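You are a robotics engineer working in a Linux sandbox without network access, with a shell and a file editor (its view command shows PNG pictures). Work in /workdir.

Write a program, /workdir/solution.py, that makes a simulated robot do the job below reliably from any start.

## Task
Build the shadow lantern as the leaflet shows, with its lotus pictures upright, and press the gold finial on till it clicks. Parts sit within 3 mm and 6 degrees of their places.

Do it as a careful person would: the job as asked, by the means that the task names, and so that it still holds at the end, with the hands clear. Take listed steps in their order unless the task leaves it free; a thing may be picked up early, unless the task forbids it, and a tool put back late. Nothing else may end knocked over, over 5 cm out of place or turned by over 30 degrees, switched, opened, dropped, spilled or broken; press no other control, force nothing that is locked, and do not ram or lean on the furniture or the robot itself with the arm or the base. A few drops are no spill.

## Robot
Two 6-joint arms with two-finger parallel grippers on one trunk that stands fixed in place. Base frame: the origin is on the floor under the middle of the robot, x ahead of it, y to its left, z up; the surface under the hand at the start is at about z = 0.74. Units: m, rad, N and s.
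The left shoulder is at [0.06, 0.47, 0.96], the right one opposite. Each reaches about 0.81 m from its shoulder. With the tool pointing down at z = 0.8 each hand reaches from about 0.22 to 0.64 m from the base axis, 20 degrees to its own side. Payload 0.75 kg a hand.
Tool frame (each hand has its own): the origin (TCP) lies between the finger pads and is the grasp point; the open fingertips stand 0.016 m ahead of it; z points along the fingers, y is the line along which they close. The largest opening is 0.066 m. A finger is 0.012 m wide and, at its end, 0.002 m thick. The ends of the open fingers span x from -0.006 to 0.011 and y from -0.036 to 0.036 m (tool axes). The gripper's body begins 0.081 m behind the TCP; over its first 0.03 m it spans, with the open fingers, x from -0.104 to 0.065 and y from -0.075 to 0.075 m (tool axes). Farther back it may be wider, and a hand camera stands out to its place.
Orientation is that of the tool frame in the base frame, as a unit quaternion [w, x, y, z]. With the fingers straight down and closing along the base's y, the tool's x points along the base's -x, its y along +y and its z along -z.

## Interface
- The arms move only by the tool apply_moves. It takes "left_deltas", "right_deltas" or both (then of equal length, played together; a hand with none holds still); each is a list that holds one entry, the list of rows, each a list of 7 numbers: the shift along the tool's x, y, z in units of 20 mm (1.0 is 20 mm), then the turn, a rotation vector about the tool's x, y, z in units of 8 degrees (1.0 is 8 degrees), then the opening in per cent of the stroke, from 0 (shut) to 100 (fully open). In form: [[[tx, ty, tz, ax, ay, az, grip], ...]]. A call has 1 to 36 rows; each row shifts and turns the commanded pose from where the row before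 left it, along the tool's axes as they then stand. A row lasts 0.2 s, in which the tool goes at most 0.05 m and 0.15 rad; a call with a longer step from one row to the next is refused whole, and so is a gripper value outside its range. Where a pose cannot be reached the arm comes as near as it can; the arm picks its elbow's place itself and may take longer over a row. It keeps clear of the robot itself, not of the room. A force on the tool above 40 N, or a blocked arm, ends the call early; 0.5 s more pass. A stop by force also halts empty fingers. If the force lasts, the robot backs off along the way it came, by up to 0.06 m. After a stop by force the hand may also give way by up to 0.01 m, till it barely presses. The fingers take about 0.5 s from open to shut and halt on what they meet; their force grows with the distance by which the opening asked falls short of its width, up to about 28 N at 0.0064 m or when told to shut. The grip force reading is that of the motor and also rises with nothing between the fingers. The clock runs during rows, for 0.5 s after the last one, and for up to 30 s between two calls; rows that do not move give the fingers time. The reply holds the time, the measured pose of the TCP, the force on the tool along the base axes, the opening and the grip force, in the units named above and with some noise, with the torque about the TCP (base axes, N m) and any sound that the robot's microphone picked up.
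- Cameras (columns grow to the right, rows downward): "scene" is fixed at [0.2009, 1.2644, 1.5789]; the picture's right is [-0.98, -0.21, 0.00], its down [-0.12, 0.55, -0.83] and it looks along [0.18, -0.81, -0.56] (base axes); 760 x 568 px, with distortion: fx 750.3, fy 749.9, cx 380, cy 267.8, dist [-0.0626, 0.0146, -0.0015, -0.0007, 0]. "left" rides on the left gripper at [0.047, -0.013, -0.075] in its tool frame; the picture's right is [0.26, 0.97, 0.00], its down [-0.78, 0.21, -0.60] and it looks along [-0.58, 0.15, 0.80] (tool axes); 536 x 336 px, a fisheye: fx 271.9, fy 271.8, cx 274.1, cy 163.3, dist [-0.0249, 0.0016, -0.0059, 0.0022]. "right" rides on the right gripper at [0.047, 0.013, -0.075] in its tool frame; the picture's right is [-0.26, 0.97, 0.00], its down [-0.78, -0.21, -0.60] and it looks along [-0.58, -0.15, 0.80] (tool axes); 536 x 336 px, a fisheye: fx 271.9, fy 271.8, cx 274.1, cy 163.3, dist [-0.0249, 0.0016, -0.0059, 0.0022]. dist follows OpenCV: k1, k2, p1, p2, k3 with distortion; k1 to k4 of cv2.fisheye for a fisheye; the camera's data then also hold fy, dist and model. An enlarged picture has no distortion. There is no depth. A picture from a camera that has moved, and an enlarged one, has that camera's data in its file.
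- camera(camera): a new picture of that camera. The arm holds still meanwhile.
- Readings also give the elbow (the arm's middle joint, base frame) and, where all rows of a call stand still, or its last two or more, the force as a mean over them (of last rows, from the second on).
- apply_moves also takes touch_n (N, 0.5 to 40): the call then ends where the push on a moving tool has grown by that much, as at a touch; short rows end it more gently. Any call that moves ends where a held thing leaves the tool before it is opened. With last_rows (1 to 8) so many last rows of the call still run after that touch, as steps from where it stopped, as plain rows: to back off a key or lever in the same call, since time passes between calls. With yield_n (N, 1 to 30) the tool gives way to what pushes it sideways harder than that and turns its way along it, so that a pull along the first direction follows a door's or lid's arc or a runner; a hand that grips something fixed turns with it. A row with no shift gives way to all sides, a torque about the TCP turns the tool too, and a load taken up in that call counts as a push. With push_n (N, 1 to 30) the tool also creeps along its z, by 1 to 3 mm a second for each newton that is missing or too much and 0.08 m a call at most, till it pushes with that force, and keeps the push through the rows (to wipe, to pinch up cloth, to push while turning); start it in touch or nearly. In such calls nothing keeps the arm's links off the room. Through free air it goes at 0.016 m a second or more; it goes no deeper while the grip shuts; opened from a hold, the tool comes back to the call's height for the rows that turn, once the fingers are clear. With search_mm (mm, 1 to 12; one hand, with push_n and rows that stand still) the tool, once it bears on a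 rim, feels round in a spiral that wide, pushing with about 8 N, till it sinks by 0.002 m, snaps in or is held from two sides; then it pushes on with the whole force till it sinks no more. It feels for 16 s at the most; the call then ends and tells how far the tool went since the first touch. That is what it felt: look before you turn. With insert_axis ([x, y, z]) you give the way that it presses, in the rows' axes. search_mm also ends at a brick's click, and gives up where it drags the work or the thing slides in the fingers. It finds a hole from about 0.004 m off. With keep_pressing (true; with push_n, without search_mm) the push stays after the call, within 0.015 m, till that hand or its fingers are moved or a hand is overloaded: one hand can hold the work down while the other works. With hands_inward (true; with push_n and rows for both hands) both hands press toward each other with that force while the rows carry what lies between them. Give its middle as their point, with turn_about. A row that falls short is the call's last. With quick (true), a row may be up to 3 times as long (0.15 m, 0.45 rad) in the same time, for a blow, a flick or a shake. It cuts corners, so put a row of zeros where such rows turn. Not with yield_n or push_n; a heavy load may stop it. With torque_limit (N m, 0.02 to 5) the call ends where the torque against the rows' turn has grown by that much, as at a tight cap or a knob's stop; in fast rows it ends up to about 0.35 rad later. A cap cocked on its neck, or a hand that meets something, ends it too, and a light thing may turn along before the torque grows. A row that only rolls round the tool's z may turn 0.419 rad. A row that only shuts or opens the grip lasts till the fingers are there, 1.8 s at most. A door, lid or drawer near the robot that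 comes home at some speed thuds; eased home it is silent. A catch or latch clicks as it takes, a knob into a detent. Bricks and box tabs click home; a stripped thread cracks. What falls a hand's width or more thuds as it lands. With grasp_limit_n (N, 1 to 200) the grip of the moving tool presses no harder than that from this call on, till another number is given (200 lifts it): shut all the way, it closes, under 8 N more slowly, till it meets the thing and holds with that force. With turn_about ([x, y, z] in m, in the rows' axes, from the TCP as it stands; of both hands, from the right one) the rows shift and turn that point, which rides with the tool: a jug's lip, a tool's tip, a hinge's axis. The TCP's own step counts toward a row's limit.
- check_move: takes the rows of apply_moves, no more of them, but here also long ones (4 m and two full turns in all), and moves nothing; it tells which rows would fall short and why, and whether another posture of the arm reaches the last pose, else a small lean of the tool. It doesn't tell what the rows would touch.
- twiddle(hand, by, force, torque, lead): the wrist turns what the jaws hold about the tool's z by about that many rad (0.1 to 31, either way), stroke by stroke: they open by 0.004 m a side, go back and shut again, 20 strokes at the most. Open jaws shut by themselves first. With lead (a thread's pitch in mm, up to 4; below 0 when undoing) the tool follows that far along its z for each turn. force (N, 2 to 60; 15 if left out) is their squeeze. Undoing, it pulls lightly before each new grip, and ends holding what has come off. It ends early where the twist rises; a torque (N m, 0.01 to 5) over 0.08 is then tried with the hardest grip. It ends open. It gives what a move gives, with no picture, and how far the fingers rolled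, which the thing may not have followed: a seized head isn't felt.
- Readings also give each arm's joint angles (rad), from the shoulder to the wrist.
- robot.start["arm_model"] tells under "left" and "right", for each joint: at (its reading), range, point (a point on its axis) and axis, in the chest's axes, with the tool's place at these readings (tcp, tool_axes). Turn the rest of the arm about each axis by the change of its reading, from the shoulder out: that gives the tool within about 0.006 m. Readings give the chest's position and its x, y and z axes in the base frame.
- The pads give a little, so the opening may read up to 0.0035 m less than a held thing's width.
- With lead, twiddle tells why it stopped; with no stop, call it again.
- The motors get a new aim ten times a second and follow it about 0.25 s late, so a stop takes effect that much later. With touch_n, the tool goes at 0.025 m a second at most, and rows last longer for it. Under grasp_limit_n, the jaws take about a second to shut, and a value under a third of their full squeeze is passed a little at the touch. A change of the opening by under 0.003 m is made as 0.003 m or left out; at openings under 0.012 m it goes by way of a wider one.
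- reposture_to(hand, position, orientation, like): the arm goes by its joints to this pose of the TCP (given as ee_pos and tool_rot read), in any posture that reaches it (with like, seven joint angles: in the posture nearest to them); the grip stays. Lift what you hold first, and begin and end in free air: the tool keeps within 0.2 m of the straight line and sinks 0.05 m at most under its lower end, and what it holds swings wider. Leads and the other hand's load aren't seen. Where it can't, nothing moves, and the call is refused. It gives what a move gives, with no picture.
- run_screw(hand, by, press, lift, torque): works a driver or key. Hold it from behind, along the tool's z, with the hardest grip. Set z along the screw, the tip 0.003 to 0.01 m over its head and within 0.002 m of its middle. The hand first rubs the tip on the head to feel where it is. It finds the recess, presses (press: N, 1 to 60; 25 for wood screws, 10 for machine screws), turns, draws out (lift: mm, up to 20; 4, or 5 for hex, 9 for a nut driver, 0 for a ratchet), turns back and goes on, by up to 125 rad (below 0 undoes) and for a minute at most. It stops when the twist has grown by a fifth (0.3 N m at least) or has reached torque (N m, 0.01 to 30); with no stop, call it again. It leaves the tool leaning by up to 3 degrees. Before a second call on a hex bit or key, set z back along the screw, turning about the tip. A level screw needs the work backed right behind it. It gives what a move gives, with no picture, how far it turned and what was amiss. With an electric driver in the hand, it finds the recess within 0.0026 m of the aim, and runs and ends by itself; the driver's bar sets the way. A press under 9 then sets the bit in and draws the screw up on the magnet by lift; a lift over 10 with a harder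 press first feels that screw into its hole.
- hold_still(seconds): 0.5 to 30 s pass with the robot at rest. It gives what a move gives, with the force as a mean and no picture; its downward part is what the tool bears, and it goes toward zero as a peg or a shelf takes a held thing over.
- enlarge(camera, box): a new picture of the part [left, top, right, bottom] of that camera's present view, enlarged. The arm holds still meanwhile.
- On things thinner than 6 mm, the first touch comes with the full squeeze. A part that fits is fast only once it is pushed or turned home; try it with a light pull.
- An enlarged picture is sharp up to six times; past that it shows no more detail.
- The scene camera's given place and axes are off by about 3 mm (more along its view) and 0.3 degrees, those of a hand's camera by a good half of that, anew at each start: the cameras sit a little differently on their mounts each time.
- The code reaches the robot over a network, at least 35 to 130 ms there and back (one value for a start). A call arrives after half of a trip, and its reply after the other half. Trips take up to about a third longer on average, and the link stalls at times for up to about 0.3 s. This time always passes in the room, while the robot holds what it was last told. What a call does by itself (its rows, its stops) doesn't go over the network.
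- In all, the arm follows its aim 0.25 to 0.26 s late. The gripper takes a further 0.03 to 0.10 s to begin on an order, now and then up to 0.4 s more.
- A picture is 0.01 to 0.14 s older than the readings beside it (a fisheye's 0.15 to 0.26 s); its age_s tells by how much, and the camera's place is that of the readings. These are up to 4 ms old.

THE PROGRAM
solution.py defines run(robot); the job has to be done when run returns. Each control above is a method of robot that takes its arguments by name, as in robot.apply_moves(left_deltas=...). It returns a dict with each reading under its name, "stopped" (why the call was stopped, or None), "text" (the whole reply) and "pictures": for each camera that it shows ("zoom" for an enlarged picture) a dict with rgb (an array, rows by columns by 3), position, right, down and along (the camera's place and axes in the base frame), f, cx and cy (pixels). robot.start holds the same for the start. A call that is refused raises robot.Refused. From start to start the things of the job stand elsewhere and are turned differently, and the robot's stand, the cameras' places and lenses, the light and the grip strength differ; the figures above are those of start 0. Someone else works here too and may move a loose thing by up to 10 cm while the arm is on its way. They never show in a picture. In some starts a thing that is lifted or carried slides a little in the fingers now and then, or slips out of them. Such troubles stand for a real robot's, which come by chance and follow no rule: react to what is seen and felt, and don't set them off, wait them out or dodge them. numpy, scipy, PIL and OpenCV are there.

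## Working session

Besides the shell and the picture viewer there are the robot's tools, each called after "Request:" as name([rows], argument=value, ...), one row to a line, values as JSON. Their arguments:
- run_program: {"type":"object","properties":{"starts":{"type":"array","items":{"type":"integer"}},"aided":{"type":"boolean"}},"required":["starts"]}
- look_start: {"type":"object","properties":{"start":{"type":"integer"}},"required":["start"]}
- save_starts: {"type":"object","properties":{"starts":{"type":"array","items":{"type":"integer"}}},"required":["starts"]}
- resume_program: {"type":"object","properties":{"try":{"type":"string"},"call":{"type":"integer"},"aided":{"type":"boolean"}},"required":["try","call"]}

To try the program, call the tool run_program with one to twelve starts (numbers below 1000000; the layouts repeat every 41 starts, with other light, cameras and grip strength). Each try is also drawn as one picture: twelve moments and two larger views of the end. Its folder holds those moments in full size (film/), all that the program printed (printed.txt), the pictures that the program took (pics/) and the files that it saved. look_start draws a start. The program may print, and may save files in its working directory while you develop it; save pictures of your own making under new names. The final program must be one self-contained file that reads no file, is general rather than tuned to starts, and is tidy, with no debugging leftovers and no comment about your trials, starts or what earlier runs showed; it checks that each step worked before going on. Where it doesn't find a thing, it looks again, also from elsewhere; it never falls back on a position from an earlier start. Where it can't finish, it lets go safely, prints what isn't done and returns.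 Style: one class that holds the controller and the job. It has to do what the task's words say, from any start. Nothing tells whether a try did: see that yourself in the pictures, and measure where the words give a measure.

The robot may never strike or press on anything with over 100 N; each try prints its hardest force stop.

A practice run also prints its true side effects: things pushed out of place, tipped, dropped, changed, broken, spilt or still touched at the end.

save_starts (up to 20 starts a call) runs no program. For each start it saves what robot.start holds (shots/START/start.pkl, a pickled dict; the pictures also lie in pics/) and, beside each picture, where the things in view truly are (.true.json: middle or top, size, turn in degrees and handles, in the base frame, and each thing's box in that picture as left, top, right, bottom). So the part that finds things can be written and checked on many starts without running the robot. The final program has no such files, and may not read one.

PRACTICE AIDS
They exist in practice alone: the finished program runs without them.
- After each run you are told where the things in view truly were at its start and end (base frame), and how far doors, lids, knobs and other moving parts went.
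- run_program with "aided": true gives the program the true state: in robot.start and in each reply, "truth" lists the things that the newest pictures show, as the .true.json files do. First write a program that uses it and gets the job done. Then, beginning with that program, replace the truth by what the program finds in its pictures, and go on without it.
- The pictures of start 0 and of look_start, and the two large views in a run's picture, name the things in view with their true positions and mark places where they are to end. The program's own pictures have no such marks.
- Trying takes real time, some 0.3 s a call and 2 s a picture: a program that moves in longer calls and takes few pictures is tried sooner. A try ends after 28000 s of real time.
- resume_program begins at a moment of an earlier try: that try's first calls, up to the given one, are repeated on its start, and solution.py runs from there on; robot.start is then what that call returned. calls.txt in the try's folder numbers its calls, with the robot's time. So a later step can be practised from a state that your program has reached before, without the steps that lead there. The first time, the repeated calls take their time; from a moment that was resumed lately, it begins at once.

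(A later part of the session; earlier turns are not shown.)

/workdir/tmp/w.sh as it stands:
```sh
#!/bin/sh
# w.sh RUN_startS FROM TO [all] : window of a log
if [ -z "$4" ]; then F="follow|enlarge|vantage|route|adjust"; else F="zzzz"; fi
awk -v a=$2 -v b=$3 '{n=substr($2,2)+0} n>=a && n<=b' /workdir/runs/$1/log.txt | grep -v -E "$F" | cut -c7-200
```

```bash
cd /workdir && for r in 040_start230 040_start29 040_start188 037_start23; do echo == $r; n=$(grep "PRINT.*been moved" runs/$r/log.txt | head -1 | awk '{print substr($2,2)}'); tmp/w.sh $r $((n-6)) $((n+40)) | grep -E "examine|still|locate \[v[0-9]+\] |search|MOVED|plan " | cut -c1-150 | head -9; done
```

```text
== 040_start230
#279  examine post 3 list5 -> True [441.6 396.5 747.1] ax[0.4 1.4] mine-true [-0.9 -0.6 -2.4] tilt 0 cpu 0.9
#279   plan post 3 post -> rec cost 0.2 left post tool z [-0.0, -0.0, -1.0] 
#283    locate [v92] [post 3] -> 0.345  
#283   still_there left post 3 -> False  
#296  examine post 3 list5 -> True [442.7 398.  748.2] ax[-0.2  0.1] mine-true [-0.5 -0.8 -1.3] tilt 0 cpu 0.9
#296   plan post 3 post -> rec cost 0.3 left post tool z [-0.0, -0.0, -1.0] 
#300    locate [v97] [post 3] -> 0.591  
#300   still_there left post 3 -> True  
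#307  plan post 3 post -> rec cost 0.1 left post tool z [-0.0, 0.0, -1.0] 
== 040_start29
#666  examine finial 1 list5 -> True [334.6 239.8 759.9] ax[ 34.3 -45.9] mine-true [ 0.7  4.1 -1.2] tilt 90 cpu 1.2
#666   plan finial 1 finial -> rec cost 1.8 left finial tool z [0.86, 0.02, -0.5] 
#670    locate [v203] [finial 1] -> 0  
#670   still_there left finial 1 -> False  
#685  examine finial 1 list5 -> False [334.6 239.8 759.9] ax[ 34.3 -45.9] mine-true [-11.3  79.1  -0.2] tilt 85 cpu 1.1
#685  > search finial 1
#695   examine finial 1 list25 -> True [367.3 164.  758.2] ax[-35.5 -44.9] mine-true [ 0.8  3.7 -1. ] tilt 85 cpu 1.9
#695   plan finial 1 finial -> rec cost 3.0 left finial tool z [-0.23, -0.97, -0.0] 
#699    locate [v213] [finial 1] -> 0.922  
== 040_start188
#137  examine tea light 1 list5 -> True [ 406.2 -385.7  750.7] ax[ 0.4 -0.2] mine-true [2.3 1.2 1.2] tilt 0 cpu 0.9
#137   plan tea light 1 tea light -> rec cost 3.2 right tea light tool z [0.15, 0.69, -0.71] 
#141    locate [v60] [tea light 1] -> 0  
#141   still_there right tea light 1 -> False  
#156  examine tea light 1 list5 -> False [ 406.2 -385.7  750.7] ax[ 0.4 -0.2] mine-true [-35.7 -62.8   1.2] tilt 0 cpu 0.8
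#156  > search tea light 1
#166   examine tea light 1 list25 -> True [ 444.2 -322.4  750.4] ax[-0.5 -0.7] mine-true [2.  0.3 0.9] tilt 0 cpu 1.5
#166   plan tea light 1 tea light -> rec cost 4.0 right tea light tool z [0.16, 0.69, -0.71] 
#170    locate [v70] [tea light 1] -> 0.98  
== 037_start23
#168  examine tea light 2 list5 -> True [338.  -80.7 750.3] ax[-0.4  0.4] mine-true [-3.1 -0.5  0.8] tilt 0 cpu 0.8
#168   plan tea light 2 tea light -> rec cost 1.5 left tea light tool z [0.15, -0.21, -0.97] 
#172    locate [v67] [tea light 2] -> 0  
#172   still_there left tea light 2 -> False  
#186  examine tea light 2 list5 -> False [338.  -80.7 750.3] ax[-0.4  0.4] mine-true [70.9 24.5  0.8] tilt 0 cpu 0.8
#186  > search tea light 2
#196   examine tea light 2 list25 -> True [ 264.1 -105.   750.4] ax[-0.2 -0.1] mine-true [-2.9 -0.   0.9] tilt 0 cpu 1.3
#196   plan tea light 2 tea light -> rec cost 1.3 left tea light tool z [0.14, -0.21, -0.97] 
#201    locate [v77] [tea light 2] -> 1  
```

```bash
cd /workdir && ls && wc -l src/*.py && cat mk.sh
```

```text
dev
mk.sh
pics
runs
shots
solution.py
src
start0
tmp
  347 src/a_geometry.py
  193 src/b_vision.py
  218 src/c_kinds.py
  338 src/d_motion.py
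  190 src/e_survey.py
  156 src/f_plan.py
  350 src/g_job.py
 1792 total
#!/bin/sh
cd /workdir; cat src/*.py > dev/lantern.py; python3 -c "import sys,time; sys.path.insert(0,'dev'); t=time.time(); import lantern; print('ok',round(time.time()-t,2),len(open('dev/lantern.py').readlines()))"
```

```bash
cd /workdir && cat src/c_kinds.py src/f_plan.py
```

```text
# Helpers for looking.

LOOSE_THINGS = [body("loose things", model(solid(block(2000, 3000, 600, LAYER / MM, 500), spacing=3000)))]
UNSURVEYED = [body("unsurveyed table", model(solid(block(900, 2000, 600, 925, 620), spacing=3000))),
              body("unsurveyed back", model(solid(block(500, 2000, 600, 1020, 830), spacing=3000)))]


def spread(level, height, tilt, yaw):
    """How far a pose may be off: along x and y and along z in millimetres, in tilt and in yaw in degrees."""
    return np.array([level * MM, level * MM, height * MM, tilt * DEGREE, tilt * DEGREE, yaw * DEGREE])


def yawed(pose, first, last, step):
    """A pose turned about the vertical through its origin by a range of angles in degrees."""
    return [nudged(pose, [0, 0, 0, 0, 0, angle * DEGREE]) for angle in np.arange(first, last + step / 2, step)]


def leaning(pose):
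    """A pose, and others that lean a little to each side."""
    return [nudged(pose, [0, 0, 0, x * DEGREE, y * DEGREE, 0]) for x, y in ((0, 0), (2, 0), (-2, 0), (0, 2), (0, -2))]


def around(centre, radius):
    """Points that mark out a level square."""
    return centre + radius * np.array([[0, 0, 0], [1, 0, 0], [-1, 0, 0], [0, 1, 0], [0, -1, 0]])


def middle(thing):
    return apply(world(thing), thing.shape.centre)[0]


def outline(thing, margin=0.0):
    """The corners of a box round a thing."""
    ends = zip(thing.shape.low - margin, thing.shape.high + margin)
    return apply(world(thing), np.array(list(product(*ends))))


def make_arm(name, start):
    picture = start["pictures"][name]
    camera = shift(*picture["position"])
    camera[:3, :3] = Rotation.from_matrix(np.column_stack([picture[k] for k in ("right", "down", "along")])).as_matrix()
    mount = inverse(make_pose(start[name + "_ee_pos"], start[name + "_tool_rot"])) @ camera
    given = Record(footing=shift(0.06, 0.47 if name == "left" else -0.47, 0.96), mount=mount)
    return Record(name=name, given=given, footing=given.footing, mount=mount, offsets=np.zeros(6), parent=None,
                  shoulder=given.footing[:3, 3], lens=picture, load=None, grip=100, rising=np.ones(6, int),
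                  lag=np.zeros((2, 6)), reserved=[])


def corrected(arm, errors):
    """An arm's geometry with the errors of its joints' zeros, its camera's mount and its footing."""
    return Record(offsets=errors[:6], mount=nudged(arm.given.mount, errors[6:12]),
                  footing=nudged(arm.given.footing, errors[12:]))


def make_pose(position, quaternion):
    pose = shift(*position)
    pose[:3, :3] = Rotation.from_quat(np.roll(quaternion, -1)).as_matrix()
    return pose


def row_to(arm, tool):
    """The row that takes the arm's command to a pose. It is given in whole steps of 0.1 mm and 0.04 degrees, which
    the robot adds up without loss, so that the command stays known."""
    units = np.repeat([0.02, 8 * DEGREE], 3)
    row = np.round(200 * difference(inverse(arm.command) @ tool, np.eye(4)) / units) / 200
    arm.command = arm.command @ nudged(np.eye(4), row * units)
    return [*row.tolist(), arm.grip]


def leeway(arm, hand, postures):
    """How much nearer to its platform the robot would let a hand go; it doesn't know of its joints' errors."""
    return clearance(hand, forward(arm.given, postures - arm.offsets), [PLATFORM]) - 5 * MM


def lens_pixels(arm, cameras, points):
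    """Where points lie in the hand camera's own fisheye picture."""
    local = apply(inverse(cameras), points)
    radii = length(local[..., :2])[..., None] + 1e-9
    angles = local[..., :2] / radii * np.arctan2(radii, local[..., 2:])
    return arm.lens["f"] * angles + [arm.lens["cx"], arm.lens["cy"]]


def cut_off(arm, cameras, points):
    """Which points lie outside the hand camera's picture or behind its own fingers."""
    pixels, width = lens_pixels(arm, cameras, points), round(arm.width / MM)
    local = apply(arm.mount @ inverse(cameras), points).reshape(-1, 3)
    behind = hidden(arm.mount[:3, 3], local, [body("fingers", fingers(width, width))]).reshape(len(cameras), -1)
    return behind | (np.abs(pixels - [arm.lens["cx"], arm.lens["cy"]]).max(-1) > 0.95 * arm.lens["cy"])


def in_band(arm, cameras, points):
    """Which points lie in the band of the hand camera's view that the fingers leave free."""
    across, down = np.moveaxis(lens_pixels(arm, cameras, points), -1, 0)
    return (np.abs(across - arm.lens["cx"]) < 0.66 * arm.lens["f"]) & (down > 0) & (down < arm.lens["cy"])


def directions(eyes, points):
    rays = eyes[..., None, :] - points
    return rays / length(rays)[..., None]


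def novelty(arm, centre, earlier, cameras, postures):
    """A merit for cameras that look at a point from other sides and postures than earlier ones."""
    if not earlier:
        return 0
    before = (forward(arm, np.array(earlier)) @ arm.mount)[:, :3, 3]
    sides = length(directions(cameras[:, :3, 3], centre) - directions(before, centre)[:, 0])
    return (2 * sides + 0.6 * np.minimum(length(postures[:, None] - np.array(earlier)), 2.5)).min(1)


def showing(views, thing, scene, count=5):
    """The views that show a thing best."""
    points = apply(world(thing), (thing.shape.corners[::3] + thing.shape.centre) / 2)
    ratings = []
    for view in views:
        pixels, depths = project(view, points)
        seen = in_picture(view, pixels)
        seen[seen] = ~hidden(view.pose[:3, 3], points[seen], [x for x in scene if x is not thing] + view.blockers)
        ratings.append(seen.mean() * view.focal / length(points.mean(0) - view.pose[:3, 3]))
    return [views[k] for k in np.argsort(ratings)[::-1][:count] if ratings[k] > 0]


def resting(shape, rotation, x, y, floor):
    """The pose in which a shape, so turned, has its middle over a point and just touches the floor."""
    pose = shift(*(np.array([x, y, 0]) - apply(rotation, shape.centre)[0])) @ rotation
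    corners = apply(pose, shape.corners)
    return shift(z=(floor(corners) - corners[:, Z]).max()) @ pose


def stances(tilts, period=360, step=30):
    """Rotations by which a part may lie: tilts of its axis and turns about the vertical, in degrees."""
    return [turn(Z, yaw * DEGREE) @ turn(X, tilt * DEGREE)
            for tilt in tilts for yaw in (range(0, period, step) if tilt % 180 or period < 360 else [0])]


# The kinds of parts and the ways to hold them.

def turns(count):
    return turn(Z, np.arange(count) * 2 * np.pi / count)


def grasps(depth, *holds, swivels=(0,), roll=0):
    """Poses of the tool in a part's frame. A hold gives x and z of the point between the pads, which lies depth
    ahead of the TCP, and the first and last tilt of the tool; all in millimetres and degrees."""
    return np.array([turn(Z, swivel * DEGREE) @ shift(x * MM, 0, z * MM) @ turn(Y, np.pi + tilt * DEGREE)
                     @ turn(Z, (roll + flip) * DEGREE) @ shift(-3 * MM, 0, -depth * MM)
                     for x, z, first, last in holds for tilt in range(first, last + 1, 15)
                     for swivel in swivels for flip in (0, 180)])


def refined(holds):
    """Some holds on a round part together with others that lie between them or are shallower."""
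    return np.vstack([turn(Z, swivel * DEGREE) @ holds @ turn(Y, tilt * DEGREE) @ shift(z=-depth * MM)
                      for swivel, tilt, depth in product((0, 7.5), (0, 7.5), (0, 2.5))])


def span(kind, hold):
    """How thick a part is between the fingers, in whole millimetres."""
    return round(kind.shape.high[Z] / MM) if abs(hold[Z, Y]) > 0.9 else kind.thickness


def opening(thickness, slack):
    """The width, in whole millimetres, that leaves some slack on either side of a part."""
    return min(thickness + 2 * slack, OPEN)


def clear_of(tools, height):
    """How far the tool has to rise from each pose for its fingers to be above a height."""
    return height - apply(tools, fingers(0, 0).corners)[..., Z].min(-1)


def above(tool, height):
    """The pose at a height above the tool's, on a way that stays in the plane between its fingers."""
    across = tool[:3, Y]
    return shift(*height * (np.eye(3)[Z] - across[Z] * across) / (1 - across[Z] ** 2)) @ tool


def headroom(tools, shape, pose, mouth=0.0):
    """How far above each pose of the tool it is free to travel, both with and without the part at its pose."""
    heights = apply(pose, shape.corners)[:, Z]
    return np.maximum(clear_of(tools, max(heights.max(), LAYER)), max(LAYER - heights.min(), mouth)) + 0.022


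def make_seat(name, parent, x, y, z, yaw, mouth):
    """The place of a part on its parent; mouth is how far above it the two first meet."""
    return Record(name=name, kind=KINDS[name], shape=KINDS[name].shape, parent=parent, mouth=mouth * MM, part=None,
                  ready=True, pose=shift(x * MM, y * MM, z * MM) @ turn(Z, yaw * DEGREE))


def make_kind(shape, thickness, symmetry, holds, cues, rests, makeshifts=(), drops=(0,), squeeze=200, slender=False):
    """A kind of part. It looks the same after each of so many turns (symmetry). Makeshifts are holds for tight spots,
    a cue is the colour, height and size of a patch that gives it away, rests are the ways it may lie, drops the
    heights above its seat at which it may be let go, and squeeze is the hardest grip that it bears."""
    return Record(shape=shape, thickness=thickness, turns=turns(symmetry), grasps=holds, cues=cues, stances=rests,
                  makeshifts=makeshifts, drops=drops, squeeze=squeeze, slender=slender)


LIGHT_GRASPS = grasps(10, (0, 25, 0, 135))
FINIAL_GRASPS = grasps(10, (0, 19.5, 0, 135))
KINDS = {
    "tea light": make_kind(LIGHT, 30, 24, LIGHT_GRASPS, [(WHITE, 0.025, 0.022)], stances((0, 70, 90)),
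                           makeshifts=[refined(LIGHT_GRASPS)], drops=(3, 7, 11)),
    "drum": make_kind(DRUM, 58, 24, grasps(4, (0, 42, 0, 75)), [(GOLD, 0.06, 0.045), (WHITE, 0.04, 0.045)],
                      stances((0, 10, 17, 90)), squeeze=6),
    "post": make_kind(POST, 16, 4, grasps(3, (0, 128, 0, 75), (0, 108, 30, 90), (0, 70, 60, 90)),
                      [(RED, 0.015, 0.014)], stances([90], step=8), slender=True),
    "panel": make_kind(PANEL, 4, 2, grasps(4, *[(x, 114, 0, 60) for x in (-25, 0, 25)], (44, 112, 30, 90),
                                           (47, 70, 60, 90)),
                       [(GOLD, 0.008, 0.08)], stances([90], step=8), drops=(0, 12, 24), slender=True),
    "roof": make_kind(ROOF, 23, 4, grasps(9, (0, 39, 0, 45), swivels=range(0, 90, 15)), [(RED, 0.025, 0.12)],
                      stances([0], 90, 6)),
    "finial": make_kind(FINIAL, 22, 24, FINIAL_GRASPS, [(GOLD, 0.015, 0.016)], stances((0, 90, 110)),
                        makeshifts=[refined(FINIAL_GRASPS), refined(grasps(10, (0, 17, 90, 90), roll=90))]),
}
MEETINGS = (shift(*np.array(list(product((0.3, 0.38, 0.46), np.arange(-0.2, 0.3, 0.1), (0.86, 0.94)))).T)[:, None]
            @ turns(24)).reshape(-1, 4, 4)

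    # Planning. Costs are infinite where a thing cannot be done.

    def hold_costs(self, arm, part, pose, tools, mouth=0.0, extra=()):
        """The cost of holding a part that is at a pose with the tool at each of some poses, reached from above.
        Poses like those of attempts that have just failed cost more."""
        flat = tools.reshape(-1, 4, 4)
        lifts = np.outer([0, 0.1, 0.4, 1], headroom(flat, part.shape, pose, mouth))
        postures = solve(arm, shift(z=lifts) @ flat)
        costs = strain(postures).max(0) + np.ptp(postures[..., 3], axis=0) ** 2 + 0.4 * (1 + flat[:, Z, Z])
        costs += 5 * np.abs(flat[:, Z, Y])
        costs[costs > 8] = np.inf
        usable = np.isfinite(costs)
        _, fore, tool = links(arm, postures[:, usable].reshape(-1, 6))
        thickness = span(part.kind, inverse(pose) @ flat[0])
        hand, obstacles = gripper(thickness, opening(thickness, 3)), [*self.obstacles(part), *extra]
        gaps = np.minimum(clearance(hand, tool, obstacles, 0.012), clearance(FOREARM, fore, obstacles) - 0.015)
        gaps = np.minimum(gaps.reshape(4, -1).min(0), leeway(arm, hand, postures[0, usable]) + 2 * MM)
        costs[usable] += np.where(gaps > MM, 3 * ramp(gaps, 0.012, 0) ** 3, np.inf)
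        for attempt in self.attempts:
            costs += 1.5 * ramp(length(difference(flat, attempt) * [10, 10, 10, 1, 1, 1]), 0.6, 0.2)
        return costs.reshape(tools.shape[:-2])

    def widest(self, arm, part, tool):
        """The opening that leaves the most slack round a part without coming too near to anything else."""
        widths = [opening(span(part.kind, inverse(world(part)) @ tool), slack) for slack in (8, 7, 6, 5, 4, 3)]
        gaps = [min(clearance(fingers(width, width), tool[None], self.obstacles(part), 3 * MM),
                    leeway(arm, fingers(width, width), solve(arm, tool[None]))) for width in widths]
        return widths[np.argmax(np.round(gaps, 4))]

    def seating(self, arm, part, holds, seat):
        """For each hold, the least cost of putting the part on a seat, and the pose of the tool as it lets go."""
        drops = shift(z=np.array(part.kind.drops) * MM)
        tools = ((drops @ world(seat))[:, None] @ part.kind.turns).reshape(-1, 1, 4, 4) @ holds
        costs = self.hold_costs(arm, part, world(seat), tools, seat.mouth)
        costs += 0.4 * np.arange(len(drops)).repeat(len(part.kind.turns))[:, None]
        return costs.min(0), tools[costs.argmin(0), range(len(holds))]

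    def via_hand(self, giver, part, holds, costs, seat):
        """The best way to pass a part to the other hand in the air."""
        taker, kind = self.other(giver), part.kind
        ends = np.tile(self.seating(taker, part, kind.grasps, seat)[0], len(kind.turns))
        takes = (kind.turns[:, None] @ kind.grasps).reshape(-1, 4, 4)[np.isfinite(ends)]
        backs = shift(z=np.array([0, -0.025, -0.05]))
        approaches = takes @ backs[:, None]
        taking = strain(solve(taker, MEETINGS[:, None, None] @ approaches)).max(1) + ends[np.isfinite(ends)]
        obstacles = LOOSE_THINGS + self.obstacles(part)
        taking[clearance(part.shape, MEETINGS, obstacles) < 0.025] = np.inf
        hand, ways = gripper(kind.thickness, opening(kind.thickness, 8)), []
        for k in [k for k in np.argsort(costs)[:25] if np.isfinite(costs[k]) and len(takes)]:
            gaps = clearance(hand, approaches.reshape(-1, 4, 4), [body("giver", hand, holds[k])]).reshape(3, -1).min(0)
            giving = strain(solve(giver, MEETINGS[:, None] @ holds[k] @ backs)).max(1)
            totals = costs[k] + giving[:, None] + taking + np.where(gaps > 0.01, -30 * gaps, np.inf)
            ways += [(totals[m].min(), k, m, totals[m].argmin()) for m in np.argsort(totals.min(1))[:10]]
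        for cost, k, m, t in [way for way in sorted(ways)[:60] if np.isfinite(way[0])]:
            _, fore, tool = links(giver, solve(giver, MEETINGS[[m]] @ holds[k]))
            _, other_fore, other_tool = links(taker, solve(taker, MEETINGS[[m]] @ takes[t]))
            gaps = [clearance(hand, tool, obstacles + [body("taker", FOREARM, other_fore[0])]),
                    clearance(hand, other_tool, obstacles + [body("giver", FOREARM, fore[0])]),
                    clearance(FOREARM, np.vstack([fore, other_fore]), obstacles)]
            if np.hstack(gaps).min() > 0.025:
                return Record(cost=cost + 2, arm=giver, hold=k, seat=None, tool=tool[0], take=takes[t])
        return Record(cost=np.inf)

    def free_spots(self, part):
        """Poses in which a part can stand or lie on a flat, free piece of the table or of a board."""
        rotations = stances((0, 90)) if part.shape.radius < 0.03 else stances([0])
        poses = np.array([resting(part.shape, rotation, x, y, self.floor)
                          for x, y in product(np.arange(0.26, 0.56, 0.04), np.arange(-0.3, 0.42, 0.04))
                          if np.ptp(self.floor(around([x, y, 0], part.shape.radius))) == 0
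                          for rotation in rotations])
        others = [thing for thing in self.things if thing is not part and thing.shape is not BOARD]
        return poses[clearance(part.shape, poses, others, 0.04) > 0.035]

    def via_table(self, giver, part, holds, costs, seat):
        """The best way to put a part down on the table and take it anew."""
        kind, spots = part.kind, self.free_spots(part)
        later = [] if seat.ready else [body("lantern", LANTERN, self.base.pose)]

        def rough(arm, grasps, costs):
            usable = np.isfinite(costs)
            tools = spots[:, None, None] @ (kind.turns[::2, None] @ grasps[usable])
            slopes = np.where(tools[..., Z, Z] < -0.6, 1 + tools[..., Z, Z], np.inf)
            return (strain(solve(arm, tools)) + slopes + costs[usable]).min((1, 2), initial=np.inf)

        ends = [self.seating(arm, part, kind.grasps, seat)[0] for arm in self.arms]
        guesses = rough(giver, holds, costs) + np.min([rough(arm, kind.grasps, end) for arm, end in zip(self.arms, ends)], 0)
        guesses += 3 * ramp(clearance(part.shape, spots, later, 0.12), 0.12, 0.05)
        ways = [Record(cost=np.inf)]
        while len(ways) < 9 and np.isfinite(guesses).any():
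            spot = spots[guesses.argmin()]
            guesses[(length((spots - spot)[:, :3, 3]) < 0.06) & (length((spots - spot)[:, :3, Z]) < 0.7)] = np.inf
            stand = Record(name="stand", pose=spot, parent=None, mouth=0.0)
            firsts, tools = self.seating(giver, part, holds, stand)
            second = min((self.hold_costs(arm, part, spot, spot @ kind.turns[:, None] @ kind.grasps, 0, later) + end).min()
                         for arm, end in zip(self.arms, ends))
            k = (costs + firsts).argmin()
            ways.append(Record(cost=costs[k] + firsts[k] + second + 2, arm=giver, hold=k, seat=stand, tool=tools[k]))
        return min(ways, key=lambda way: way.cost)

    def plan(self, part, seat, starts):
        """The best way to a seat from some starts, each an arm with holds on the part and their costs."""
        ways = [Record(cost=np.inf)]
        for arm, holds, costs in starts if seat.ready else ():
            ends, tools = self.seating(arm, part, holds, seat)
            k = (costs + ends).argmin()
            ways.append(Record(cost=costs[k] + ends[k], arm=arm, hold=k, seat=seat, tool=tools[k]))
        if min(way.cost for way in ways) > 4.5:
            relay = self.via_hand if part.kind.slender else self.via_table
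            ways += [relay(arm, part, holds, costs, seat) for arm, holds, costs in starts if np.isfinite(costs).any()]
        best = min(ways, key=lambda way: way.cost)
        if not np.isfinite(best.cost):
            raise RuntimeError(f"there is no way to bring the {part.name} to its place")
        return best

    def way_out(self, part):
        """How far a part has to rise to be clear of all that stands close round it."""
        rises = np.arange(0, 0.15, 0.01)
        gaps = clearance(part.shape, shift(z=rises) @ world(part), self.obstacles(part))
        return rises[gaps < 4 * MM].max(initial=0)

    def pick_options(self, part, extra=()):
        """The holds on a resting part, the poses of the tool for them, and what they cost with each arm."""
        options = []
        for holds in part.kind.grasps, *part.kind.makeshifts:
            tools = (world(part) @ part.kind.turns)[:, None] @ holds
            costs = np.array([self.hold_costs(arm, part, world(part), tools, self.way_out(part), extra)
                              for arm in self.arms])
            options.insert(0, Record(holds=holds, tools=tools, costs=costs))
            if costs.min() < 2.5:
                break
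        return min(options, key=lambda option: option.costs.min())

    def plan_pick(self, part, seat):
        """The arm and the pose of its tool with which to pick up a part."""
        options = self.pick_options(part)
        way = self.plan(part, seat, [(arm, options.holds, costs.min(0)) for arm, costs in zip(self.arms, options.costs)])
        return way.arm, options.tools[options.costs[self.arms.index(way.arm), :, way.hold].argmin(), way.hold]

    def will_be_hemmed_in(self, part):
        """Whether the finished lantern would make it much harder to pick up a part."""
        now, later = (self.pick_options(part, extra).costs.min()
                      for extra in ([], [body("lantern", LANTERN, self.base.pose)]))
        return later > max(now + 0.5, 2)

    def is_screened(self, part, board, stretch):
        """Whether a part is hard to get at, but would be easy if a board were nearer by a stretch that is free."""
        now, before = self.pick_options(part).costs.min(), board.pose
        if now < 2.2 or stretch < 0.015:
            return False
        others = [thing for thing in self.things if not rides_on(thing, board)] + [PLATFORM]
        board.pose = before @ shift(y=-stretch)
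        later = self.pick_options(part).costs.min()
        gaps = clearance(BOARD, np.array([before, board.pose]), others, 0.015)
        board.pose = before
        return later < now - 1 and gaps[1] > gaps[0] - 3 * MM
```

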